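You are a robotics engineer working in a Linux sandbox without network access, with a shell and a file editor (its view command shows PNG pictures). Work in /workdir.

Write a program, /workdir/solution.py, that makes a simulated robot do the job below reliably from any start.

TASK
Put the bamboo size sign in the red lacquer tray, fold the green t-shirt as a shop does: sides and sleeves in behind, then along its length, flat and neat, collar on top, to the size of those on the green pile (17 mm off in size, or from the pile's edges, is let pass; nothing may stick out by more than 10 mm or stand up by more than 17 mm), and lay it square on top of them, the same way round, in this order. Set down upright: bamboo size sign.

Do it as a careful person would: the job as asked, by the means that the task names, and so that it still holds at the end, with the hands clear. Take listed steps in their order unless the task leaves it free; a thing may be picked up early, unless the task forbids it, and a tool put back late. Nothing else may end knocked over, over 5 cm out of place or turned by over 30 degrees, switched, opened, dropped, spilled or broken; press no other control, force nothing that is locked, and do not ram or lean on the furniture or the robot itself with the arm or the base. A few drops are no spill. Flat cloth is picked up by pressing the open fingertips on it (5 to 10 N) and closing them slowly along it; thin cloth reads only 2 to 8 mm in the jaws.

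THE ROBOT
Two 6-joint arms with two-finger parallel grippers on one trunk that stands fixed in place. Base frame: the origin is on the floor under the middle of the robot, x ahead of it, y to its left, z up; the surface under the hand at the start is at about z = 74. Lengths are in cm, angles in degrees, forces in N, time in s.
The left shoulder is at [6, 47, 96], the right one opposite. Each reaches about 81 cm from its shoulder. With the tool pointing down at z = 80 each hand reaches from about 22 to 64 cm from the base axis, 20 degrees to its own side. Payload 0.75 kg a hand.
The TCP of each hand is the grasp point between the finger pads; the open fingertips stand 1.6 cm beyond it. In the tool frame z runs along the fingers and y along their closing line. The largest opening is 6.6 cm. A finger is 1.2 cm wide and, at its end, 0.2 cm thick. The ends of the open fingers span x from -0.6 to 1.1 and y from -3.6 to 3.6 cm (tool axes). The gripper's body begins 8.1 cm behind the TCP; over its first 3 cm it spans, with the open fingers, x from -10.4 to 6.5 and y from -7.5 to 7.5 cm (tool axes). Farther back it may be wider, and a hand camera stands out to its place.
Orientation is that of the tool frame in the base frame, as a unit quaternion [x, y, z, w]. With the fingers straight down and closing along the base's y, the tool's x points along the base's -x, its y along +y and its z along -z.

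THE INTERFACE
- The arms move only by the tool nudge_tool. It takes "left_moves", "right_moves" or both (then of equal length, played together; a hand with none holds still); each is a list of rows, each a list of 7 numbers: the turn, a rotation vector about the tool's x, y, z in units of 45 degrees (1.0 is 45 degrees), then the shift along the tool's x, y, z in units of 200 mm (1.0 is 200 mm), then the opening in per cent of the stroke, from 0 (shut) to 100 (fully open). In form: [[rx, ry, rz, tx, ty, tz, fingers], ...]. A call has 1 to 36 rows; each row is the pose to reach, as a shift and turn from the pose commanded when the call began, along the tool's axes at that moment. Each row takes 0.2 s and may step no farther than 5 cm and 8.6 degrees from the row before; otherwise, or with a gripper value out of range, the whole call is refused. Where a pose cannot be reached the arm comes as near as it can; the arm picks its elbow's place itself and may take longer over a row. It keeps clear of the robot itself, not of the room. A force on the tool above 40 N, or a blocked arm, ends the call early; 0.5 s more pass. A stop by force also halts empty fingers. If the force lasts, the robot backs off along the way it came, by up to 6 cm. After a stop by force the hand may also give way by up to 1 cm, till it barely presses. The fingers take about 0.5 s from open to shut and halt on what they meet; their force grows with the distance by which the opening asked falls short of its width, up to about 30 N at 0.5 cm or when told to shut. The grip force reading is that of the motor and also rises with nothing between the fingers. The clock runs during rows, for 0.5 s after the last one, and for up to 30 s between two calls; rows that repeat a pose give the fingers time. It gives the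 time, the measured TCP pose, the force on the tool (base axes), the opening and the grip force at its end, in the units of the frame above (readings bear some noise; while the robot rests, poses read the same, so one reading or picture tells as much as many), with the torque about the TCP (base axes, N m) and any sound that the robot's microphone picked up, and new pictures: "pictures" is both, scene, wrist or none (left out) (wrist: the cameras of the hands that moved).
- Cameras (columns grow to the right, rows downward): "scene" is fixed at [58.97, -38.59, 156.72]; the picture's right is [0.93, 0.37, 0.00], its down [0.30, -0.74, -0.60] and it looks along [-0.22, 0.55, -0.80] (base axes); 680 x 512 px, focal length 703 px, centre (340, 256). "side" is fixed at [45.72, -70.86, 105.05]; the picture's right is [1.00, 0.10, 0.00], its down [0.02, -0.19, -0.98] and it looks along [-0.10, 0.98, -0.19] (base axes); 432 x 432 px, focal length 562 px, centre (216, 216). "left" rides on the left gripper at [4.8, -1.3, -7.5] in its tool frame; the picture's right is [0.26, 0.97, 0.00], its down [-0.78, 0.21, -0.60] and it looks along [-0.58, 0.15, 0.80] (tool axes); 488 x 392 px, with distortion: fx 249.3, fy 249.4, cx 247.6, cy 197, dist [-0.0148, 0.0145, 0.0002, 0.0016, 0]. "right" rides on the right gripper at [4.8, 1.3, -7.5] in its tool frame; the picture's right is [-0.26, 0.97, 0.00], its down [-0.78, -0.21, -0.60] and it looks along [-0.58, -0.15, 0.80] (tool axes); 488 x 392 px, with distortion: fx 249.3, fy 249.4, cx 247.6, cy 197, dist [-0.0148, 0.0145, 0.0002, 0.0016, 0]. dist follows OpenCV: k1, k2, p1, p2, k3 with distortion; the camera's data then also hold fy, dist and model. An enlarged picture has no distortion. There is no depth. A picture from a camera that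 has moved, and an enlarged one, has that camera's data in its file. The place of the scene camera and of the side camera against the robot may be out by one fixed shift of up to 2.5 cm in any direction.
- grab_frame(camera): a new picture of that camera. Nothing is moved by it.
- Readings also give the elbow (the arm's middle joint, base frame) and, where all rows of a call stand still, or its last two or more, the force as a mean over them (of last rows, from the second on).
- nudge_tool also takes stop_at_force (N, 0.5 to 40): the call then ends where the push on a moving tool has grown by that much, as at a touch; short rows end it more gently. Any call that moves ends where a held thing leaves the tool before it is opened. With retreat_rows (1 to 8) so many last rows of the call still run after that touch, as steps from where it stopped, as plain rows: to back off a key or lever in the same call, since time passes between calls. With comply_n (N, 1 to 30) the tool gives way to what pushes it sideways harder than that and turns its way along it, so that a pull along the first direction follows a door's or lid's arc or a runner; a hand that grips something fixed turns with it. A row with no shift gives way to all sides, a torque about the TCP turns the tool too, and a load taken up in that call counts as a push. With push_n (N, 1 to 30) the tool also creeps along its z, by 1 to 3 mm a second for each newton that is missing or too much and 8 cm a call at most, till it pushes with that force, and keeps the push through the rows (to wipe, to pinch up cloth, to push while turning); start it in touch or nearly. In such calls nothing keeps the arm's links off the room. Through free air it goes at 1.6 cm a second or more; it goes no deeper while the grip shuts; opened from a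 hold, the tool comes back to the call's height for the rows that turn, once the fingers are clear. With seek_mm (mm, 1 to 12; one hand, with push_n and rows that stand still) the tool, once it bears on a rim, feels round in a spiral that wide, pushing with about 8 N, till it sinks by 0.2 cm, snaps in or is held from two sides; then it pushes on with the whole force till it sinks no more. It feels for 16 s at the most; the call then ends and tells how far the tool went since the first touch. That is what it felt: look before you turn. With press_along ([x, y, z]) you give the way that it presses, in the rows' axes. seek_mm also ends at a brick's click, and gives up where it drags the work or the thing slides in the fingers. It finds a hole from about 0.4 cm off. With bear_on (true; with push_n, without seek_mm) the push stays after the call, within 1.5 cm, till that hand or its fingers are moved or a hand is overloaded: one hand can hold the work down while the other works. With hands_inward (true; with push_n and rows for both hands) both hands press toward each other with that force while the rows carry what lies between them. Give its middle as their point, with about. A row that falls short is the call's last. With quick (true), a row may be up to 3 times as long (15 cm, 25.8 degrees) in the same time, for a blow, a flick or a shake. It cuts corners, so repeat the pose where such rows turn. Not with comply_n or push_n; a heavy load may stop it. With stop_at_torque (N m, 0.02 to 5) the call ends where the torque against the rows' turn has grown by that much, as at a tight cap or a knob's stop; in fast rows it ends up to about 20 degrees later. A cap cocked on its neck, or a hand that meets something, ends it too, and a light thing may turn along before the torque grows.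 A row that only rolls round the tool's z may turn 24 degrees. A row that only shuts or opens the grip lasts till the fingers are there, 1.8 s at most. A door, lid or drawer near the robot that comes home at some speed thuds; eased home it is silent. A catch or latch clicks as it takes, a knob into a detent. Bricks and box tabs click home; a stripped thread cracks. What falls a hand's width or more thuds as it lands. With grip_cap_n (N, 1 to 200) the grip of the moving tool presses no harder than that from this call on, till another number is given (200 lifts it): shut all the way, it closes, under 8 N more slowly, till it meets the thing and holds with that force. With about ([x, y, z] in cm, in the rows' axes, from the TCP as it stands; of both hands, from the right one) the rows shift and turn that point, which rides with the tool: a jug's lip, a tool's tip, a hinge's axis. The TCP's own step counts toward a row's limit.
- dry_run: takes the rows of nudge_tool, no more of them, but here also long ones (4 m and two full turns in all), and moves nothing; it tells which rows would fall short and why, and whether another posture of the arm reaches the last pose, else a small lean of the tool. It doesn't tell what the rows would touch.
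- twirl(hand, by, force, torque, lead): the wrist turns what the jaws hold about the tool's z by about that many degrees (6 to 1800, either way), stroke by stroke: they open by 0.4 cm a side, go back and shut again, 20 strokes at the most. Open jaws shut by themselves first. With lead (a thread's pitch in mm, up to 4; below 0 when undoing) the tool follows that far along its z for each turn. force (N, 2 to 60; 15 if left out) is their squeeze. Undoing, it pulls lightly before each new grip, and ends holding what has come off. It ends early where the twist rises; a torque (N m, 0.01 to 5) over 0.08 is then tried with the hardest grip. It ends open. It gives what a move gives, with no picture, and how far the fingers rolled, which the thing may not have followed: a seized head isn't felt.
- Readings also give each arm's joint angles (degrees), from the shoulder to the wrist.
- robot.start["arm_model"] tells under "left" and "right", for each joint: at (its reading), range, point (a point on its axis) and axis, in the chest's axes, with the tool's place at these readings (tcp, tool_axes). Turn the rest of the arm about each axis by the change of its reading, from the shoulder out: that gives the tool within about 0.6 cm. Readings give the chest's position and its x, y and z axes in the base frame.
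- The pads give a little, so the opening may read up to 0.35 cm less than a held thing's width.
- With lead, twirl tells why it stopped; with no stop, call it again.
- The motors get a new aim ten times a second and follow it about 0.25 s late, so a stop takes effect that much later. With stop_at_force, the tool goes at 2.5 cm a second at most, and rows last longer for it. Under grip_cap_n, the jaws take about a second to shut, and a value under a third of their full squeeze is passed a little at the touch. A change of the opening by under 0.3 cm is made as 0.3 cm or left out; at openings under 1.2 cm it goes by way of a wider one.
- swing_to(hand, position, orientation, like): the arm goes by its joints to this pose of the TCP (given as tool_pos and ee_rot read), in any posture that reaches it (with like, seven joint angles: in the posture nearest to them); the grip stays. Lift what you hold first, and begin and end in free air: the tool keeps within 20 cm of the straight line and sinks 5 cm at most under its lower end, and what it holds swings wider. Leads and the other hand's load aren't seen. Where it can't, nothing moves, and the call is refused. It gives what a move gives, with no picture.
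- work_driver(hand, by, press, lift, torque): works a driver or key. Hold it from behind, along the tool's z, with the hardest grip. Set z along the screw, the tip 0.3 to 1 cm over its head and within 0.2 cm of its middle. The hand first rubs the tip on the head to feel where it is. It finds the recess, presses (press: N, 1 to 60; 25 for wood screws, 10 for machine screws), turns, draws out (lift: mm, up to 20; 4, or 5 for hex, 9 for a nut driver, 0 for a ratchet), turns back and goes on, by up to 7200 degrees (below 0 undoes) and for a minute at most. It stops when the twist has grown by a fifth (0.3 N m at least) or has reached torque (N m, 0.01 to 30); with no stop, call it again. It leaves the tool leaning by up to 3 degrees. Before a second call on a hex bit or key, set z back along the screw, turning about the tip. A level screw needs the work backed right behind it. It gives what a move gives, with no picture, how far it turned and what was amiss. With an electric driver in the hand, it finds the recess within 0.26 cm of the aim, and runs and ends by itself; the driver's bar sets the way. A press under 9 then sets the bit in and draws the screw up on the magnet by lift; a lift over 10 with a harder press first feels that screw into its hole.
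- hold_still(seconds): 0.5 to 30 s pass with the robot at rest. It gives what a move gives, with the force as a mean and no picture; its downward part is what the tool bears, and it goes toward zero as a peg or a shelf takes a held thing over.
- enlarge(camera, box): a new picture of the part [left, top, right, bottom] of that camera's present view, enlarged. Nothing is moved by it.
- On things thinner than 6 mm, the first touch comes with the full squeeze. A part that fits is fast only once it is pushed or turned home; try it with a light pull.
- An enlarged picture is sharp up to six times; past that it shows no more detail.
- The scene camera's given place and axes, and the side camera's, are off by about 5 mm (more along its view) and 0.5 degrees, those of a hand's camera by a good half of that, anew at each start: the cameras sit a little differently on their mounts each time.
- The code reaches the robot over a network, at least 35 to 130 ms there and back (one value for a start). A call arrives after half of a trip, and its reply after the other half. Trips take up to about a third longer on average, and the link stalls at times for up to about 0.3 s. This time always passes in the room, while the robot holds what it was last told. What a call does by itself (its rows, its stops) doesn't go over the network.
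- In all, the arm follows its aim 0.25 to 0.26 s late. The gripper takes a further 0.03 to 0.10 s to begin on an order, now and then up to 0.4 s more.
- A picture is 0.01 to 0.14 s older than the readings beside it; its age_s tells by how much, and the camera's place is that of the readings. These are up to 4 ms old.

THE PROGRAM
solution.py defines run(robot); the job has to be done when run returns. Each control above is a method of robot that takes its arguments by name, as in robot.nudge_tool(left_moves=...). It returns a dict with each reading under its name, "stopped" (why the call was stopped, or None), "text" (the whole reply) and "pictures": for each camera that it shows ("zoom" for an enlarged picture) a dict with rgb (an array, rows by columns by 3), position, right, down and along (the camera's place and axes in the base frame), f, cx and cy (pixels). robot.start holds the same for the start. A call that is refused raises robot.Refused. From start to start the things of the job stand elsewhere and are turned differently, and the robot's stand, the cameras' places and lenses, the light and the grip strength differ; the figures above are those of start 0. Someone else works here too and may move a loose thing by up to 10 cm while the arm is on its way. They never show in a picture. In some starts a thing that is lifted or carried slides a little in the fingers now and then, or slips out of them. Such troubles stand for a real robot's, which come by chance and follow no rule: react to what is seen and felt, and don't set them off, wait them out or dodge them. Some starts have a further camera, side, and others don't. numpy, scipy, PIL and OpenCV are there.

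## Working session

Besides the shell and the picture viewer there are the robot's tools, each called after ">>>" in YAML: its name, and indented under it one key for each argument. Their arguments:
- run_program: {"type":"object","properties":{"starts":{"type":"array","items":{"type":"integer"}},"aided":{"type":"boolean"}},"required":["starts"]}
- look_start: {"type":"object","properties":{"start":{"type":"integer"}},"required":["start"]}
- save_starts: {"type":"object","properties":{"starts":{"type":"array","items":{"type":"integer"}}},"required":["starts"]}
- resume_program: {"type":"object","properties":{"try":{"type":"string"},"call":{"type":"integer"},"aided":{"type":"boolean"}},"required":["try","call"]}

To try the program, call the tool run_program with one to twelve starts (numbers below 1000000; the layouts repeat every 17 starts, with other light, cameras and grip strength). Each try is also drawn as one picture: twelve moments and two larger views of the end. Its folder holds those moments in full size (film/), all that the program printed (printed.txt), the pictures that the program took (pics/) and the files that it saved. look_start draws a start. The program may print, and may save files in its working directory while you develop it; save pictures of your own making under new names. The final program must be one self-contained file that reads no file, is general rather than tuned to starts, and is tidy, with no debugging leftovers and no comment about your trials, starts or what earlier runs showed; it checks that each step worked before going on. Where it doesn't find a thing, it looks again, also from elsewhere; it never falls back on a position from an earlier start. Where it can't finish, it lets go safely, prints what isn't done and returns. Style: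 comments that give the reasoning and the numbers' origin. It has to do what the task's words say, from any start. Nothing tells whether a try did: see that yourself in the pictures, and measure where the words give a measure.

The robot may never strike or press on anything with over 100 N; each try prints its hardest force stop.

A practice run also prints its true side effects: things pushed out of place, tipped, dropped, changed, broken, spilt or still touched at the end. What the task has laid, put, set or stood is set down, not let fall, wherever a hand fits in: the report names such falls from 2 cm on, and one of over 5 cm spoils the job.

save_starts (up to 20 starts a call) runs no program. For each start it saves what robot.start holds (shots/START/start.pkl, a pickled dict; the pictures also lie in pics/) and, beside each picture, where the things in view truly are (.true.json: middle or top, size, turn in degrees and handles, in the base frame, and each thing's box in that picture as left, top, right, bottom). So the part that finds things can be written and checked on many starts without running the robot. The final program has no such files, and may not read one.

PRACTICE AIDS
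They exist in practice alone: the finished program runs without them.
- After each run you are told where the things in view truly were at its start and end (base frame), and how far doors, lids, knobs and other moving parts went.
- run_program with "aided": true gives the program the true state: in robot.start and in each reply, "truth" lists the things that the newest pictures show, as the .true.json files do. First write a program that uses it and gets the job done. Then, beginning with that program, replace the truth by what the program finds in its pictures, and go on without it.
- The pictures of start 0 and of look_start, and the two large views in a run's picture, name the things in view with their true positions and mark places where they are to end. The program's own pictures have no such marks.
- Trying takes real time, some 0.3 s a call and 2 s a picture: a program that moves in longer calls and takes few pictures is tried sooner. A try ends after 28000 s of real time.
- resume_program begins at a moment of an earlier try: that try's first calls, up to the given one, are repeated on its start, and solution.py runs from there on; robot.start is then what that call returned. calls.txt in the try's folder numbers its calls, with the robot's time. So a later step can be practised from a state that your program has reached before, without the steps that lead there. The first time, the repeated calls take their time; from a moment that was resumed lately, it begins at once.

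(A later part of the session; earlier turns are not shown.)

```bash
cd /workdir && cat p3_job.py
```

```text
# ---------------------------------------------------------------- the job

# From the first poses the two hand cameras together see the pile, the tray and all the work.
LOOKOUT = {"left": (vec(31, 39, 116), down(-90)), "right": (vec(40, -37, 114), down(78))}
SECOND_LOOKOUT = {"left": (vec(32, 30, 112), down(0)), "right": (vec(30, -14, 112), down(0))}

# By how many cm and degrees a camera is truly off its reading.
HAND_ERROR = (0.6, 2.5)
SCENE_ERROR = (1.3, 0.5)
KNOWN_ERROR = (0.05, 0.1)  # once it has been fitted at that very pose
MOVED_ERROR = (0.6, 1.8)   # once it has been fitted at another pose,
LASTING = vec(0, 0, 0, 0.3, 0.3, 0.8)  # where this share of its error stays: mostly the wrist's roll

LEAST_MATCH = 0.4          # a thing matches its own outline by 0.6 to 0.9
CLOSE = (1.2, 0.6, 0.3, 0.2)  # scales for a fit that begins within 2 cm

LAYER = 0.4                # thickness of the cloth
NECK = 43.8                # from the hem to the back of the neck
STRIP_WIDTH = FOLDED_WIDTH - 1.1  # between the fold lines; face up, the folds spread by the rest
HEM_WIDTH = STRIP_WIDTH - 1.3     # the hem half is narrower, so that it stays hidden

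# Two hands side by side on an edge that runs across. They lean, to keep their bodies apart.
HEM_TURNS = {"left": lean(32, -90) @ down(90), "right": lean(32, 90) @ down(-90)}
CREASE_TURNS = {"left": lean(12, -90) @ down(-90), "right": lean(28, 90) @ down(-90)}


def abreast(turns, half, offsets, origin, yaw, path):
    """Poses for both hands, `half` to each side of a path of (along `yaw`, up, lean) from `origin`."""
    return {hand: [(origin + about(UP, yaw) @ vec(along, side * half, up) + offsets[hand],
                    about(UP, yaw) @ lean(angle, 0) @ turns[hand]) for along, up, angle in path]
            for hand, side in SIDES.items()}


class Job:
    def __init__(self, robot):
        self.robot, self.arms = robot, Arms(robot)
        self.grey, self.errors, self.views = {}, {}, {}
        self.mounts = dict.fromkeys(HANDS, np.zeros(3))
        self.shirt, self.tray, self.sign = flat_shirt(), tray_shape(), sign_shape(PILE_TOP)
        self.pile = [folded_shirt(PILE_TOP), folded_shirt(PILE_TOP - 2.1)]
        self.middle = None  # x of the table's middle
        self.collar = None  # outline of the strip's collar end, with its origin at the neck
        self.home = None    # the pile's own place
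        self.trail = {}     # the poses that what is held has come through
        self.tries = 0

    def attempt(self, step):
        for self.tries in range(3):
            try:
                return step()
            except Missed as miss:
                print(f"Trying again: {miss}.")
                note('MISSED', str(miss))
                self.put_back()
                self.look()
        self.tries += 1
        return step()

    def put_back(self):
        """Take what is held back the way it came, let go of it and lift the hands."""
        arms, trail, self.trail = self.arms, self.trail, {}
        if trail:
            arms.reach({hand: way[::-1] for hand, way in trail.items()}, speed=10)
        low = [hand for hand in HANDS if arms.tip(hand)[2] < TABLE + 15]
        if low:
            arms.move({hand: [(None, None, max(arms.opening[hand], arms.width(hand) + 2.5))] for hand in low})
            arms.shift(dict.fromkeys(low, 9 * UP))

    # ------------------------------------------------------------ looking

    def view(self, camera, at_lookout=False):
        picture = self.robot.grab_frame(camera=camera)["pictures"][camera]
        grey = self.grey.setdefault(camera, table_colour(picture))
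        pivot = self.arms.tip(camera) if camera in HANDS else vec(*picture["position"])
        if camera not in self.errors:
            return View(picture, grey, pivot, HAND_ERROR if camera in HANDS else SCENE_ERROR)
        if at_lookout or camera not in HANDS:
            return View(picture, grey, pivot, KNOWN_ERROR, self.errors[camera])
        turn = self.arms.pose(camera)[1]
        if not self.mounts[camera].any() and self.arms.width(camera) < 0.1:
            self.mounts[camera] = mount_error(picture, SIDES[camera], pivot, turn)
            note('mount', camera, self.mounts[camera])
        picture = {**picture, "position": picture["position"] + turn @ self.mounts[camera]}
        return View(picture, grey, pivot, MOVED_ERROR, LASTING * self.errors[camera])

    def look(self):
        arms = self.arms
        if apart(arms.tip("left"), arms.tip("right")) < 20:  # part before turning, or the hands' bodies meet
            arms.shift({hand: vec(0, 11 * side, 12) for hand, side in SIDES.items()}, speed=30, quick=True)
        arms.travel({hand: [(*LOOKOUT[hand], STROKE)] for hand in HANDS}, hold=2)
        for hand in HANDS:
            if np.linalg.norm(arms.tip(hand) - LOOKOUT[hand][0]) > 1.8:  # more than sag and friction
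                arms.settle(hand, *LOOKOUT[hand])
        self.views = {camera: self.view(camera, at_lookout=True) for camera in CAMERAS}

    def seen_by(self, cameras):
        return [self.views[camera] for camera in cameras]

    def find(self, name, shape, yaws, cameras=("left", "scene"), step=0.5):
        """Set the shape on the thing. If the last pictures don't show it, look from elsewhere."""
        match = search(self.seen_by(cameras), shape, yaws, step)
        note('find', name, match, shape.pose)
        if match < LEAST_MATCH:
            self.arms.travel({hand: [SECOND_LOOKOUT[hand]] for hand in HANDS}, hold=2)
            match = search([self.view(camera) for camera in cameras], shape, yaws, step)
            self.look()
        expect(match >= LEAST_MATCH, f"the {name} can't be found")

    def cloth(self, low, high):
        return cloth_outline(self.seen_by(HANDS), self.pile, TABLE + low, TABLE + high)

    def survey(self):
        """Find everything, and fit the cameras to it: the known outlines show how each is off."""
        self.look()
        self.find("t-shirt", self.shirt, range(-40, 41, 5), CAMERAS, step=1)
        self.find("green pile", self.pile[0], range(-30, 31, 6))
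        self.find("tray", self.tray, range(-180, 0, 10))
        self.pile[1].pose = self.pile[0].pose + (1, -0.7, -2)  # the lower shirt juts out by about this
        seen = adjust(self.seen_by(CAMERAS), [self.shirt, self.tray, *self.pile])
        note('seen', seen)
        expect(seen[0] > 0.5, "the t-shirt doesn't lie flat", Missed)
        for camera, view in self.views.items():
            view.expected, view.spread = view.error.copy(), np.repeat(KNOWN_ERROR, 3)
            self.errors[camera] = view.expected
        note('errors', *self.errors.values())
        note('poses', self.shirt.pose, self.tray.pose, *(p.pose for p in self.pile))
        # The pile's middle is 16 cm from the front of a table that is 55 cm deep.
        self.middle = self.pile[0].pose[0] + 11.2

    def hand_error(self, hand, shapes):
        """Where the fingertips truly are against the shapes, less where they are read."""
        view = self.view(hand)
        adjust([view], [], shapes, CLOSE)
        note('hand error', hand, view.error, [view.strays(shapes)], len(view.trace("green")[0]))
        # If a fresh look has just shown the same, it is only the cloth's bulges that don't fit.
        expect(view.strays(shapes) < 0.85 or self.tries > 0, "the t-shirt has been moved", Missed)
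        return at(view.error, 0)

    # ------------------------------------------------------------ holding

    def check_grip(self, hands, least, most):
        arms = self.arms
        expect(all(least < arms.width(hand) < most for hand in hands), "the jaws haven't got it", Missed)
        self.trail = {hand: [arms.pose(hand)] for hand in hands}

    def carry(self, ways, speed=12, exact=False, hold=0):
        """Carry what is held through (tip, turn) poses; `exact` makes up for the arms' present lag."""
        arms = self.arms
        if exact:
            lags = np.array([arms.lag(hand) for hand in ways])
            note('lag', *lags)
            lags[:, 1] = lags[:, 1].mean()  # the rest is the pull of the cloth between the hands
            ways = {hand: [(tip + lag, turn) for tip, turn in ways[hand]] for hand, lag in zip(ways, lags)}
        for _ in range(3):
            lead, way = next(iter(ways.items()))
            passed = len(way)
            if not arms.reach(ways, speed=speed, hold=hold):
                # Cloth that settles in the jaws may stop a call; a pose out of reach is left out.
                nearest = np.argmin([np.linalg.norm(tip - arms.tip(lead)) for tip, _ in way])
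                passed = nearest if arms.readings["stopped"] else nearest + 1
            for hand in ways:
                self.trail[hand] += ways[hand][:passed]
            expect(all(arms.width(hand) > 0.08 for hand in ways), "it has slipped out of the jaws", Missed)
            if passed == len(way):
                return
            ways = {hand: ways[hand][passed:] for hand in ways}
        raise Missed("the arms can't go that way")

    def let_go(self, wipes, opening=2.4):
        """Open, and leave along the cloth, so that the trailing finger lays the held bit flat."""
        self.trail = {}
        self.arms.move({hand: [(None, None, opening)] for hand in wipes})
        snap('side')
        self.arms.shift(wipes, speed=12)
        self.arms.shift(dict.fromkeys(wipes, vec(0.7, 0, 7)))  # a rising arm trails 0.7 cm toward the robot

    # ------------------------------------------------------------ the sign

    def find_sign(self):
        """Find the sign, on the pile or lower down. Returns whether it is in the tray."""
        views = self.seen_by(CAMERAS)
        for foot in (PILE_TOP, TABLE + TRAY_FLOOR):
            self.sign = sign_shape(foot)
            self.find("sign", self.sign, range(-180, 0, 10))
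            if all(abs(self.pile[0].local(self.sign.pose)) < (FOLDED_LENGTH / 2, FOLDED_WIDTH / 2)):
                break
        fallen = sign_shape(foot, SIGN_HEIGHT, SIGN_THICKNESS)
        fallen.pose = self.sign.pose.copy()
        misfits = []
        for shape in (self.sign, fallen):
            adjust(views, [shape])
            misfits.append(np.mean([view.strays([shape]) for view in views]))
        note('sign', foot, self.sign.pose, misfits, self.tray.local(self.sign.pose))
        expect(misfits[0] <= misfits[1], "the sign has fallen over")
        return all(abs(self.tray.local(self.sign.pose)) < ((TRAY_LENGTH - SIGN_LENGTH) / 2, (TRAY_WIDTH - SIGN_THICKNESS) / 2))

    def plan_placing(self, angles=(20, 30, 40)):
        """The lean of the grip on the sign, and the sign's yaw and place in the tray.

        The hand leans in the sign's own plane, which keeps the pads flat on it, brings a far
        tray within reach and keeps the hand's body off the wall behind it."""
        tray = self.tray
        yaw = wrap(tray.yaw + 90, 180) - 90
        # The wall is 28 cm behind the table's middle, and in any case behind the tray.
        behind = max((tray.points @ tray.axes().T)[:, 0].max() + tray.pose[0], self.middle + 25)
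        choices = []
        for angle in angles:
            for twist in (0, 10, -10, 20, -20):
                for nearer in (0, 0.6, 1.2):
                    place = tray.point(z=TABLE + 3) - nearer * heading(yaw + 90)
                    turn = lean(angle, yaw + twist) @ down(yaw + twist)
                    body = (place - 9.7 * turn[:, 2])[0] + 7.5 * abs(turn[0, 1])
                    trouble = max(1.5 - spare_reach("left", place, turn), 0) + max(body - behind, 0)
                    choices.append((10 * trouble + nearer + abs(twist) / 12 + angle / 30, angle, yaw + twist, place))
        return min(choices, key=lambda choice: choice[0])[1:]

    def take_sign(self, angle):
        """Grip the sign a little under its middle and lift it; returns the grip's height over its foot."""
        arms, sign = self.arms, self.sign
        foot, yaw = sign.levels[0], wrap(sign.yaw + 90, 180) - 90
        above = sign.point(z=PILE_TOP + 10.2) - 3.5 * heading(yaw)
        arms.travel({"left": [(above, lean(angle, yaw) @ down(yaw), STROKE)]}, hold=2)
        view = self.view("left")
        seen = adjust([view], [sign], self.pile, drift=(0.5, 0.5, 3))[0]
        note('sign near', seen, sign.pose, view.error)
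        expect(seen > 0.6 and np.linalg.norm(view.error[:3]) < 1.5, "the sign has been moved", Missed)
        grip = sign.point(z=foot + 2.2) + 0.5 * heading(yaw) - at(view.error, 0)
        for height in (4.5, 0):
            arms.move({"left": [(grip + height * UP + arms.lag("left"),)]})
        arms.move({"left": [(None, None, 0)]}, hold=2)
        self.check_grip(["left"], SIGN_THICKNESS - 0.6, SIGN_THICKNESS + 0.4)
        tip, turn = arms.tip("left"), arms.aim["left"][1]
        self.carry({"left": [(tip + (PILE_TOP - foot + 2.8) * UP, turn)]})
        return tip[2] - foot

    def place_sign(self, angle, held):
        arms, tray = self.arms, self.tray

        def pose(foot, error=0):
            _, yaw, place = self.plan_placing([angle])
            return at(place, foot + held) + 0.5 * heading(yaw) - error, lean(angle, yaw) @ down(yaw)

        for _ in range(3):
            self.carry({"left": [pose(PILE_TOP + 2.3)]}, hold=1)
            views = [self.view("left"), self.view("right", at_lookout=True), self.view("scene")]
            before = tray.pose.copy()
            seen = adjust(views, [tray], scales=CLOSE, drift=(1, 1, 3))[0]
            note('tray', seen, tray.pose, views[0].error, held)
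            if seen < 0.6:
                expect(search(views, tray, range(-180, 0, 10)) > LEAST_MATCH, "the tray has been moved", Missed)
            elif apart(tray.pose, before) < 1.5:
                break
        else:
            raise Missed("the tray can't be made out")
        self.carry({"left": [pose(TABLE + TRAY_FLOOR + height, at(views[0].error, 0)) for height in (4, 1.3)]}, speed=8)
        arms.shift({"left": -1.3 * UP}, rows=4, hold=2, push_n=2)
        self.trail = {}
        arms.move({"left": [(None, None, 5.5)]})
        arms.shift({"left": 9 * UP})

    def move_sign(self):
        if self.tries:
            self.find_tray()
        if not self.find_sign():
            angle = self.plan_placing()[0]
            self.place_sign(angle, self.take_sign(angle))
            self.look()
            self.find_tray()
            expect(self.find_sign(), "the sign doesn't stand in the tray", Missed)

    def find_tray(self):
        if adjust(self.seen_by(CAMERAS), [self.tray], scales=CLOSE, drift=(1, 1, 3))[0] < 0.7:
            self.find("tray", self.tray, range(-180, 0, 10))
            adjust(self.seen_by(CAMERAS), [self.tray])

    # ------------------------------------------------------------ handling cloth

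    def hover(self, grips, opening, outline, height=2.5):
        """Bring the hands over their grips (tip, turn), and fit their cameras to the cloth's outline.
        Returns for each hand what has to be added to a true place to get its reading."""
< truncated lines 282-471 >
...more / 2) * (1 - np.cos(np.pi * s))
                           + UP * (0.6 * radius * np.sin(np.pi * s) + 0.8 + (height - 0.8) * s),
                           about(UP, twist * s) @ lean(8 - (8 + angle) * s, out + 180) @ turn) for s in np.arange(1, 9) / 8]
            wipes[hand] = 3.5 * heading(out + 180 + twist) + 0.3 * UP
        self.carry({hand: way[:6] for hand, way in ways.items()}, speed=14)
        self.carry({hand: way[6:] for hand, way in ways.items()}, exact=True)
        note('ends', *(self.arms.tip(h) - ways[h][-1][0] for h in HANDS))
        self.let_go(wipes)
        self.look()
        snap('side')
        outline = self.find_strip()
        # The neck lies 1.1 cm nearer to the hem than on the flat shirt.
        self.collar = outline.fixed_to(at(self.shirt.point(NECK - 1.1), self.shirt.yaw)).part(
            lambda along, across: (abs(along + 1) < 7) & (abs(across) < 13))

    def find_strip(self):
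        """Set the shirt's frame on the folded strip, and return its outline."""
        strip = Shape.polygon("green", [(a + NECK / 2, b) for a, b in rectangle(NECK, STRIP_WIDTH)], [TABLE + 0.6])
        self.find("t-shirt with its sides folded in", strip, range(70, 201, 5), HANDS, step=1)
        outline = self.cloth(0.4, 1.0)
        for _ in range(2):
            left, right = side_of(outline, strip, 90, 1, 41), side_of(outline, strip, -90, 1, 41)
            ends = [strip.point(along, across) for along, across in zip((1, 41), (left - right) / 2)]
            yaw = bearing(ends[1] - ends[0])
            hem = side_of(outline, strip, 180, -7, 7).mean()
            strip.pose = at(ends[0] - (1 + hem) * heading(yaw), strip.yaw + wrap(yaw - strip.yaw))
        self.shirt.pose = strip.pose
        note('strip', strip.pose, left + right)
        expect(all(abs(left + right - (HEM_WIDTH, STRIP_WIDTH)) < 4), "the sides haven't folded to the pile's width")
        return outline

    def turn_strip(self):
        """Slide the strip round till it lies between the arms, its collar toward the robot and
        its hem, at x = 53.5, within reach of both."""
        self.find_strip()
        strip = self.shirt
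        centre = strip.point(22.5)
        stages = [((180 - strip.yaw) * s, vec(np.interp(s, (0, 0.25, 0.5, 0.8, 1), np.minimum(centre[0], (99, 46.8, 44, 43, 31))),
                                              np.interp(s, (0, 0.4, 1), (centre[1], centre[1], -1.5)), TABLE))
                  for s in np.arange(1, 13) / 12]
        self.slide({"left": strip.point(27, 2), "right": strip.point(3, -3)}, {"left": 0, "right": 108}, centre, stages, 3 * LAYER)
        self.find_strip()
        expect(abs(strip.yaw - 180) < 10 and apart(strip.point(22.5), stages[-1][1]) < 5,
               "the t-shirt hasn't followed the hands", Missed)

    def fold_in_half(self):
        """Take the hem through both flaps, and turn the hem half over onto the sleeves."""
        arms, strip, collar, half = self.arms, self.shirt, self.collar, 5.7
        offsets, aside = self.clamp_far_end(self.find_strip(), HEM_TURNS, half, depth=3, step=0.4, most=15, thickness=2 * LAYER)
        self.check_grip(HANDS, 0.15, 2)

        def along(*path):
            return abreast(HEM_TURNS, half + 0.3, offsets, collar.point(), wrap(collar.yaw - 180), path)

        # The collar hangs over the table's edge. Lifting the hem away from the robot draws the
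        # neck to x = 27.5; 40 cm of cloth lie between it and the hands.
        slack = strip.point()[0] - 27.5
        collar.pose = at(strip.point(slack), strip.yaw)
        self.carry(along((slack - 1.5, 5, 2), (30, 12.5, 11)))
        self.carry(along((32.6, 16, 15)), exact=True)
        pulled_to = np.mean([arms.tip(hand) - offsets[hand] for hand in HANDS], 0)
        self.carry(along((26, 19, 12), (20.5, 20.3, 12), (15.5, 16.3, 6)), hold=2)
        # The strip may have swung on the way. Before the crease forms, see where the collar is.
        views = [self.view(camera) for camera in CAMERAS]
        adjust(views, [collar], self.pile, (2, *CLOSE), drift=(1.5, 2, 2.5))
        note('collar', 0, collar.pose, bearing(collar.point() - pulled_to) % 360, views[0].error, views[1].error, *offsets.values())
        collar.pose[2] = bearing(collar.point() - pulled_to) % 360
        # The flap that fell by itself, now on the left, juts out farther than the one that was laid.
        error = at(views[0].error + views[1].error, 0) / 2
        offsets = {hand: aside - error + vec(0.25 * side, 0, 0) for hand, side in SIDES.items()}
        self.carry(along((13.7, 16, 9), (8.1, 12, 8), (5.6, 6.5, 5)), exact=True)
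        snap('left', 'right', 'scene')
        self.carry(along((4.4, 3.0, 3)), speed=6, exact=True)
        self.let_go(dict.fromkeys(HANDS, 2.8 * heading(collar.yaw) + 1.0 * UP))
        strip.pose = at(collar.point(-21.3), collar.yaw)
        self.look()
        snap('side')
        self.find_packet()

    def find_packet(self):
        """Set the shirt's frame on the middle of the crease, and return the packet's outline."""
        packet, outline = self.shirt, self.cloth(0.6, 2.0)
        for _ in range(2):
            left, right = side_of(outline, packet, 90, 2.5, 17.5), side_of(outline, packet, -90, 2.5, 17.5)
            crease = side_of(outline, packet, 180, -7, 7)
            slant = np.degrees((np.diff(left - right)[0] / 15 + np.diff(crease)[0] / 14) / 3)
            packet.pose = at(packet.point(-crease.mean(), (left - right)[0] / 2), packet.yaw + slant)
        note('packet', packet.pose, left, right, crease, packet.local(self.collar.pose))
        expect(abs((left + right).mean() - FOLDED_WIDTH) < 3.5, "the hem half hasn't come to lie on the other")
        return outline

    def packet_length(self):
        """From the crease to the collar's two tips, 5.2 cm to each side; hanging adds 0.9 cm."""
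        along, across = self.shirt.local(self.cloth(0.4, 0.8).points).T
        tips = [along[(abs(across - 5.2 * side) < 2) & (abs(along - 22) < 3)] for side in (1, -1)]
        lengths = [np.percentile(tip, 90) + 0.9 if len(tip) else FOLDED_LENGTH for tip in tips]
        note('length', lengths)
        return np.clip(np.mean(lengths), FOLDED_LENGTH - 1, FOLDED_LENGTH + 1)

    # ------------------------------------------------------------ the pile

    def find_pile(self, others):
        """Fit the pile afresh, within 10 cm of where it should be."""
        views, top = self.seen_by(CAMERAS), self.pile[0].part()
        lay_along(top, cloth_outline(views, [], TABLE + 1, PILE_TOP - 0.6), reach=10, swing=12)
        for shirt in self.pile[::-1]:
            shirt.pose = shirt.pose + top.pose - self.pile[0].pose
        seen = adjust(views, self.pile, others, (1.5, 0.8, 0.4, 0.2), drift=(1.5, 1.5, 6))
        note('pile', seen, *(p.pose for p in self.pile))
        expect(max(seen[:len(self.pile)]) > 0.25, "the green pile can't be made out", Missed)

    def push_pile(self, goal, within, bias, others):
        """Slide the whole pile sideways to the pose `goal`, with both open fingertips against its lowest
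        shirt. Its side isn't straight, so the hand is turned by `bias` to keep it from turning."""
        arms, pile = self.arms, self.pile[0]
        step, across = goal - pile.pose, pile.local(goal)[1]
        if abs(across) < within:
            return
        toward = pile.yaw + 90 * np.sign(across)
        # The push goes through the middle of the two shirts, and clear of the table.
        middle = (pile.point() + self.pile[1].point()) / 2
        slant = np.clip(pile.local(goal)[0] / abs(across), -0.4, 0.4)
        lever = -(heading(toward) + slant * heading(pile.yaw)) * FOLDED_WIDTH / 2
        touch = at(middle + lever, TABLE + 1.35)
        turn, back = lean(26, toward) @ down(toward), -2.5 * heading(toward)
        arms.travel({"left": [(touch + back + 12 * UP, turn, STROKE)]})
        arms.move({"left": [(touch + back + 2 * UP,)]})
        touch = touch + arms.lag("left")
        turn = about(UP, step[2] + bias - LASTING[5] * self.errors["left"][5]) @ turn
        # The hand comes down aslant, over what lies flat beside the pile. Then it rises a little,
        # or it would press the pile onto the table.
        end = touch + at(step, 0.2) + about(UP, step[2]) @ lever - lever
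        arms.move({"left": [(touch + 0.4 * back,), (touch,), (end, turn)]}, speed=5)
        arms.move({"left": [(end + back,), (end + back + 12 * UP,)]}, speed=20)
        for shirt in self.pile:
            shirt.pose = shirt.pose + step
        self.look()
        self.find_pile(others)
        expect(abs(pile.local(goal)[1]) < within, "the pile hasn't slid far enough", Missed)

    def fetch_pile(self):
        """Bring the pile up to 4 cm from the packet, where the right hand reaches it. With its middle
        at x = 31.6 or more, it is clear of the robot's body."""
        packet = self.cloth(0.6, 2.0).part(lambda x, y: y < self.shirt.pose[1] + FOLDED_WIDTH / 2 + 2)
        self.find_pile([packet])
        if self.home is None:
            self.home = np.maximum(self.pile[0].pose, (31.6, -np.inf, -np.inf))
        nearer = np.clip(self.home[0] - 34, 0, 2.8)  # the table's edge is 4 cm away
        self.push_pile(vec(self.home[0] - nearer, max(self.shirt.pose[1] + 22.7, 21), 0), 1.8, 0, [packet])

    def return_pile(self):
        if self.tries:
            self.find_pile([])
        if self.home is not None:
            self.push_pile(self.home, 2.8, -4, [])
        snap('side')

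    def lay_on_pile(self):
        """Lift the packet by both ends of its crease, and draw it onto the pile over the far edge."""
        arms, pile, packet, half, depth = self.arms, self.pile[0], self.shirt, 7.2, 4.2
        outline = self.find_packet()
        hang, at_pile = self.packet_length() - depth, dict.fromkeys(HANDS, 0)
        # Over the pile, the right wrist is near the end of its roll and can't follow a turn to the right.
        turns = {**CREASE_TURNS, "right": about(UP, max(-pile.yaw - 1, 0)) @ CREASE_TURNS["right"]}

        def over_pile(*path):  # counted from the pile's far edge
            return abreast(turns, half + 0.2, at_pile, pile.point(FOLDED_LENGTH / 2, 0, PILE_TOP), pile.yaw, path)

        # The packet will hide the pile, so the empty hands first see how they stand to it.
        at_pile = self.hover({hand: way[0] for hand, way in over_pile((-hang, 2, 0)).items()}, STROKE, outline)
        at_packet, aside = self.clamp_far_end(outline, CREASE_TURNS, half, depth, step=1.3, most=28,
                                              thickness=12 * LAYER, force=5)
        # Both halves together read 0.7 to 1 cm; the upper one alone would let the packet fall open.
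        self.check_grip(HANDS, 0.55 if self.tries < 2 else 0.15, 2.5)
        # The packet comes to lie half a centimetre more to the left than it is held.
        at_pile = {hand: at_pile[hand] + aside + vec(0.1, -0.45, 0) for hand in HANDS}
        lift = ((-0.5, 4, -20), (-2, 13, -5), (-2, 20, 0), (2, PILE_TOP - TABLE + hang + 4, 0))
        self.carry(abreast(CREASE_TURNS, half + 0.2, at_packet, packet.point(depth), wrap(packet.yaw - 180), lift), speed=10)
        # The packet's end dips 3.5 cm behind the pile. The hands circle the pile's edge, so that it
        # combs the hem half flat under the rest, and then draw that end up over it.
        self.carry(over_pile((2.8, hang + 4, 30), (2.3, hang, 33)), speed=10)
        self.carry(over_pile((2.0, hang - 3.5, 33)), speed=10, exact=True)
        snap('side', 'scene')
        ways = over_pile(*[(*(hang - 3.4) * heading(angle)[:2], pitch) for angle, pitch in ((96, 29), (112, 22), (134, 15), (152, 12))])
        # While its upper arm has to rise, friction holds the right hand this much lower.
        ways["right"] = [(tip + rise * UP, turn) for (tip, turn), rise in zip(ways["right"], (1.2, 1.4, 1, 0))]
        self.carry(ways, speed=8, exact=True)
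        self.carry(over_pile((4.3 - hang, 3.8, 12)), speed=8, exact=True)
        snap('side', 'scene')
        self.carry(over_pile((3.3 - hang, 3.2, 6), (-hang, 2.2, -8)), speed=5, exact=True)
        snap('side', 'scene', 'left', 'right')
        # The right hand is at full stretch and sags, so it leaves more steeply, not to drag its corner along.
        self.let_go({"left": -3.2 * heading(pile.yaw) + 0.6 * UP, "right": -2.8 * heading(pile.yaw) + 2.1 * UP}, opening=3)
        snap('side', 'scene')
        # A light pat flattens the two corners that were held.
        arms.reach(over_pile((-hang - 0.8, 6, -5)))
        arms.shift(dict.fromkeys(HANDS, -3 * UP), 2, rows=3, hold=5, push_n=4)
        arms.shift(dict.fromkeys(HANDS, vec(0.7, 0, 7)), speed=8)
        snap('left', 'right')
        self.look()
        snap('side')

    def shoulders(self):
        """The outline's left and right side at the shoulders, from the pile's middle line."""
        outline = cloth_outline(self.seen_by(["left"]), [], PILE_TOP + 1, PILE_TOP + 1.8)
        along, across = self.pile[0].local(outline.points).T
        across = across[(abs(along - 6.5) < 3.5) & (abs(across) < FOLDED_WIDTH)]
        expect(len(across) > 10, "the t-shirt is not in sight", Missed)
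        return np.percentile(across, (93, 7))

    def square_up(self):
        """The collar end may have swung aside as it was laid. Slide it back with the fingertips."""

    def check_pile(self):
        """The shirt has to show the outline of a folded one, square on the pile."""
        pile, laid = self.pile[0], folded_shirt(PILE_TOP + 2.6)
        laid.pose = pile.pose.copy()
        seen = adjust(self.seen_by(CAMERAS), [laid], self.pile, (1.5, 0.8, 0.4, 0.3), drift=(2, 2, 6))[0]
        note('laid', seen, pile.local(laid.pose), laid.yaw - pile.yaw)
        self.pile.append(laid)
        expect(seen > 0.3 and all(abs(pile.local(laid.pose)) < 1.7), "the t-shirt doesn't lie square on the pile")


def run(robot):
    job = Job(robot)
    parts = {"put the sign in the tray": (job.survey, job.move_sign),
             "fold the t-shirt": (job.turn_shirt, job.fold_first_side, job.fold_second_side, job.turn_strip, job.fold_in_half),
             "lay the t-shirt square on the pile": (job.fetch_pile, job.lay_on_pile, job.square_up, job.check_pile)}
    undone = list(parts)
    try:
        for part, steps in parts.items():
            for step in steps:
                stage(job, step.__name__)
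                job.attempt(step)
            undone.remove(part)
    except (Failed, robot.Refused) as reason:
        print(f"Not done: {', '.join(undone)}; {reason}.")
        note('FAILED', str(reason))
        with contextlib.suppress(Failed, robot.Refused):
            job.put_back()
            job.look()
    try:
        stage(job, "return_pile")
        job.attempt(job.return_pile)
    except (Failed, robot.Refused) as reason:
        print(f"Not done: slide the pile back to its place; {reason}.")
        note('FAILED', str(reason))
```

```bash
cd /workdir && cat p0_head.py && cat p2_arm.py && cat var.py && cat final.py build.sh
```

```text
"""Put the size sign in the tray, fold the t-shirt and lay it on the pile.

After the sign, the shirt is slid a quarter turn, so that each hand has one end of it.
Lifted along the first fold line and laid down the other way, it lies on its face with
one side folded in. The second side is folded over, the strip is slid another quarter
turn, and its hem half is folded onto the sleeves. Both hands then lift the packet by
that crease and lay it on the pile, which turns it face up again. The right hand can't
reach the pile where it stands, so the pile is slid nearer for this, and back afterwards.

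Lengths are in cm and angles in degrees, in the base frame. A hand's pose is that of
the point between its fingertips. Sizes of things were measured on the things.
"""
import contextlib

import cv2
import numpy as np
from scipy.spatial import cKDTree
from scipy.spatial.transform import Rotation

HANDS = ("left", "right")
SIDES = {"left": 1, "right": -1}
CAMERAS = (*HANDS, "scene")
TABLE = 74.0
UP = np.array([0.0, 0.0, 1.0])


class Failed(Exception):
    """A step can't be finished; the text says why."""


class Missed(Failed):
    """A step went wrong in a way that allows another try."""


def expect(condition, otherwise, kind=Failed):
    if not condition:
        raise kind(otherwise)


# ---------------------------------------------------------------- geometry

def vec(*values):
    return np.array(values, float)


def at(point, z):
    return vec(point[0], point[1], z)


def heading(angle):
    return vec(np.cos(np.radians(angle)), np.sin(np.radians(angle)), 0)


def bearing(v):
    return np.degrees(np.arctan2(v[1], v[0]))


def apart(p, q):
    """The distance as seen from above."""
    return np.hypot(p[0] - q[0], p[1] - q[1])


def wrap(angle, period=360):
    return (angle + period / 2) % period - period / 2


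def about(axis, angle):
    return Rotation.from_rotvec(axis / np.linalg.norm(axis) * np.radians(angle)).as_matrix()


def lean(angle, toward):
    """The turn that makes hanging fingers point `angle` toward the bearing `toward`."""
    return about(np.cross(heading(toward), UP), angle)


def down(yaw):
    """Fingers straight down, closing across the bearing `yaw`; the camera looks along it."""
    return about(UP, yaw) @ np.diag([-1.0, 1.0, -1.0])


# ---------------------------------------------------------------- moving

FINGERTIP = 1.6   # beyond the TCP
STROKE = 6.6      # the largest opening
SHOULDER = {"left": vec(6, 47, 96), "right": vec(6, -47, 96)}
# Corners of the gripper's body, from the fingertips along the tool's axes.
BODY = np.array([(x, side * y, z) for x, y in ((6.5, 2.5), (2.5, 7.5), (-2.5, 7.5), (-10.4, 2.5))
                 for side in (1, -1) for z in (-9.7, -13)])


def spare_reach(hand, tip, turn):
    """How much farther the wrist could go. From the arm model: links of 30.6 and 30 cm, 21.6 cm
    from wrist to fingertips, and an upper arm that can't sink under 4.6 cm above the shoulder."""
    wrist = tip - 21.6 * turn[:, 2] - SHOULDER[hand]
    if wrist[2] > 9:
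        return 60.3 - np.linalg.norm(wrist)
    return 30.25 + np.sqrt(max(30 ** 2 - (wrist[2] - 4.6) ** 2, 0)) - np.hypot(*wrist[:2])


class Arms:
    """Moves both arms through poses of the base frame, keeping track of what was commanded."""

    def __init__(self, robot):
        self.robot, self.readings = robot, robot.start
        self.aim = {hand: self.pose(hand) for hand in HANDS}
        self.opening = {hand: self.width(hand) for hand in HANDS}
        self.wall = np.inf  # the x that the hands' bodies stay short of

    def pose(self, hand):
        turn = Rotation.from_quat(self.readings[hand + "_ee_rot"]).as_matrix()
        return vec(*self.readings[hand + "_tool_pos"]) + FINGERTIP * turn[:, 2], turn

    def tip(self, hand):
        return self.pose(hand)[0]

    def width(self, hand):
        return self.readings[hand + "_width"]

    def lag(self, hand):
        """How far the soft arm rests from its aim."""
        return self.aim[hand][0] - self.tip(hand)

    def within_reach(self, hand, tip, turn):
        """The pose, with the fingers leant as far as it takes to get there and to keep off the wall."""
        away = bearing(tip - SHOULDER[hand])
        # Fingers that dip by less than 25 degrees would line up with the forearm, and the wrist would flip.
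        turn = max((lean(angle, away) @ turn for angle in range(0, 61, 2)),
                   key=lambda t: (t[2, 2] < -0.42, min(spare_reach(hand, tip, t), 1.5)))
        return tip, min((lean(angle, 0) @ turn for angle in range(0, 41, 2)),
                        key=lambda t: max(tip[0] + max(BODY @ t[0]), self.wall))

    def move(self, ways, speed=14, rows=1, hold=0, **options):
        """Go through each hand's list of (tip, turn, opening); what is left out or None stays.

        Each leg takes at least `rows` rows, and the last pose is kept for `hold` more.
        Returns whether the end was reached."""
        most_turn = 22 if options.get("quick") else 8  # degrees a row, under the limits 25.8 and 8.6
        paths = {hand: [(*self.aim[hand], self.opening[hand])] for hand in ways}
        for leg in zip(*ways.values()):
            ends = {hand: [old if new is None else new for old, new in zip(paths[hand][-1], (*goal, None, None))]
                    for hand, goal in zip(ways, leg)}
            twists = {hand: Rotation.from_matrix(paths[hand][-1][1].T @ ends[hand][1]).as_rotvec() for hand in ways}
            count = int(np.ceil(max(rows, *(np.linalg.norm(ends[h][0] - paths[h][-1][0]) / (0.2 * speed) for h in ways),
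                                    *(np.degrees(np.linalg.norm(twists[h])) / most_turn for h in ways))))
            for hand, (end, _, final) in ends.items():
                tip, turn, opening = paths[hand][-1]
                for t in np.arange(1, count + 1) / count:
                    # The fingers shut by degrees but open at once: small steps open are slow.
                    paths[hand].append((tip + t * (end - tip), turn @ cv2.Rodrigues(t * twists[hand])[0],
                                        max(final, opening + t * (final - opening))))
        paths = {hand: path[1:] + path[-1:] * hold for hand, path in paths.items()}
        length = len(next(iter(paths.values())))
        return all(self.send({hand: path[k:k + 36] for hand, path in paths.items()}, options)
                   for k in range(0, length, 36))

    def send(self, paths, options):
        moves = {}
        for hand, path in paths.items():
            start, axes = self.aim[hand]
            moves[hand + "_moves"] = [
                [*(Rotation.from_matrix(axes.T @ turn).as_rotvec(degrees=True) / 45).tolist(),
                 *(axes.T @ (tip - start - FINGERTIP * (turn[:, 2] - axes[:, 2])) / 20).tolist(),
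                 float(np.clip(100 * opening / STROKE, 0, 100))] for tip, turn, opening in path]
        reply = self.robot.nudge_tool(**moves, **options)
        self.readings = {**self.readings, **reply}
        arrived = not reply["stopped"] and "out of reach" not in reply["text"]
        for hand, path in paths.items():
            tip, turn, self.opening[hand] = path[-1]
            if not arrived:
                tip, turn = self.pose(hand)
            elif "push_n" in options:
                # Pressing has moved the aim; the arm gives about 1.1 mm a newton.
                tip = tip + turn[:, 2] * (self.tip(hand)[2] - 0.11 * options["push_n"] - tip[2]) / turn[2, 2]
            self.aim[hand] = tip, turn
        expect(not reply["stopped"] or "left the tool" in reply["stopped"], "a hand has met something", Missed)
        return arrived

    def reach(self, ways, **options):
        """Go through (tip, turn) poses, leaning the fingers where a place is too far."""
        return self.move({hand: [self.within_reach(hand, *pose) for pose in way] for hand, way in ways.items()}, **options)

    def travel(self, ways, **options):
        """Go fast through free air. The wrists roll by way of straight ahead, where they have no stop."""
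        def halfway(start, end):
            yaws = [bearing(-turn[:, 0]) for turn in (start[1], end[1])]
            turned = about(UP, (yaws[1] - yaws[0]) / 2)
            return (start[0] + end[0]) / 2, Rotation.from_matrix([turned @ start[1], turned.T @ end[1]]).mean().as_matrix(), *end[2:]

        return self.move({hand: [halfway(self.aim[hand], way[0]), *way] for hand, way in ways.items()},
                         speed=45, quick=True, **options)

    def shift(self, steps, opening=None, **options):
        return self.move({hand: [(*self.within_reach(hand, self.aim[hand][0] + step, self.aim[hand][1]), opening)]
                          for hand, step in steps.items()}, **options)

    def settle(self, hand, tip, turn):
        """Go to a pose by the joints, which also makes the commanded pose known again."""
        reply = self.robot.swing_to(hand=hand, position=(tip - FINGERTIP * turn[:, 2]).tolist(),
                                    orientation=Rotation.from_matrix(turn).as_quat().tolist(),
                                    like=self.robot.start[hand + "_joint angles"])
        self.readings = {**self.readings, **reply}
        self.aim[hand] = tip, turn


STOP_AT = None
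def _drag(self, off, step):
    arms, pile = self.arms, self.pile[0]
    way = np.sign(step) * heading(pile.yaw + 90)
    if P['m'] == 'push':
        edge = off - np.sign(step) * 9.6
        touch = pile.point(4, edge - 2 * np.sign(step), PILE_TOP + 0.6)
        arms.travel({"left": [(touch + 9 * UP, down(pile.yaw - 90), 5)]})
        arms.move({"left": [(touch + 2 * UP,)]})
        touch = touch + arms.lag("left")
        arms.move({"left": [(touch,), (touch + (2.4 + abs(step)) * way,)]}, speed=4)
        snap('left', 'scene')
        arms.shift({"left": -2.5 * way}); arms.shift({"left": 7 * UP})
    else:
        touch = pile.point(P['along'], off, PILE_TOP + 3) + P['lead'] * way
        arms.travel({"left": [(touch + 9 * UP, down(pile.yaw + P['yaw']), P['open'])]})
        arms.move({"left": [(touch + 1.5 * UP,)]})
        arms.shift({"left": at(touch - arms.tip("left"), -2.5)}, rows=3, hold=5, push_n=P['force'])
        a = arms.tip("left"); snap('scene')
        arms.shift({"left": (abs(step) + 0.5) * way}, rows=6, hold=1, push_n=P['force'])
        note('dragged', [step], pile.local(arms.tip("left")) - pile.local(a), [a[2] - PILE_TOP, arms.tip("left")[2] - PILE_TOP])
        snap('left', 'scene')
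        arms.shift({"left": vec(0.7, 0, 7) - 0.5 * way}, speed=8)
    self.look()
def _square(self):
    sign = P['sign']
    for n in range(3):
        s = self.shoulders(); off = 1.75 * s.mean() - 0.4
        step = -0.9 * off if abs(off) > 0.8 else sign * 2
        note('square', s, [off, step])
        if n and abs(off) <= 0.8 and (n == 2 or forced): return
        forced = abs(off) <= 0.8
        _drag(self, off, step)
    note('square', self.shoulders(), [0, 0])
Job.square_up = _square; _square.__name__ = 'square_up'
_A = dict(m='drag', along=5, lead=4, yaw=-90, open=0, force=3)
_B = dict(m='drag', along=4.5, lead=4, yaw=-90, open=4, force=3)
_C = dict(m='drag', along=4.5, lead=1.5, yaw=0, open=6.6, force=3)
_D = dict(m='push')
VARIANTS = {s: dict(v, sign=g) for s, v, g in ((717, _A, 1), (724, _A, -1), (720, _A, 1), (818, dict(_A, force=1), -1), (722, _B, 1), (821, _B, -1), (823, _B, 1),
                                               (827, _C, 1), (830, _C, -1), (832, dict(_C, force=1), 1), (816, _D, 1), (819, _D, -1), (0, _A, 1), (8, _C, 1), (10, _D, 1))}
"""python3 final.py [out] : the final program, without development lines"""
import re,sys
s=''.join(open(f).read().rstrip('\n')+'\n\n\n' for f in ('p0_head.py','p1_vis.py','p2_arm.py','p3_job.py')).rstrip('\n')+'\n'
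s=''.join(l for l in s.splitlines(True) if not re.match(r'\s*(note|snap|stage)\(',l))
compile(s,'solution.py','exec')
open(sys.argv[1] if len(sys.argv)>1 else 'solution.py','w').write(s)
cat p0_head.py p1_vis.py p2_arm.py p3_job.py dev.py var.py > solution.py
```

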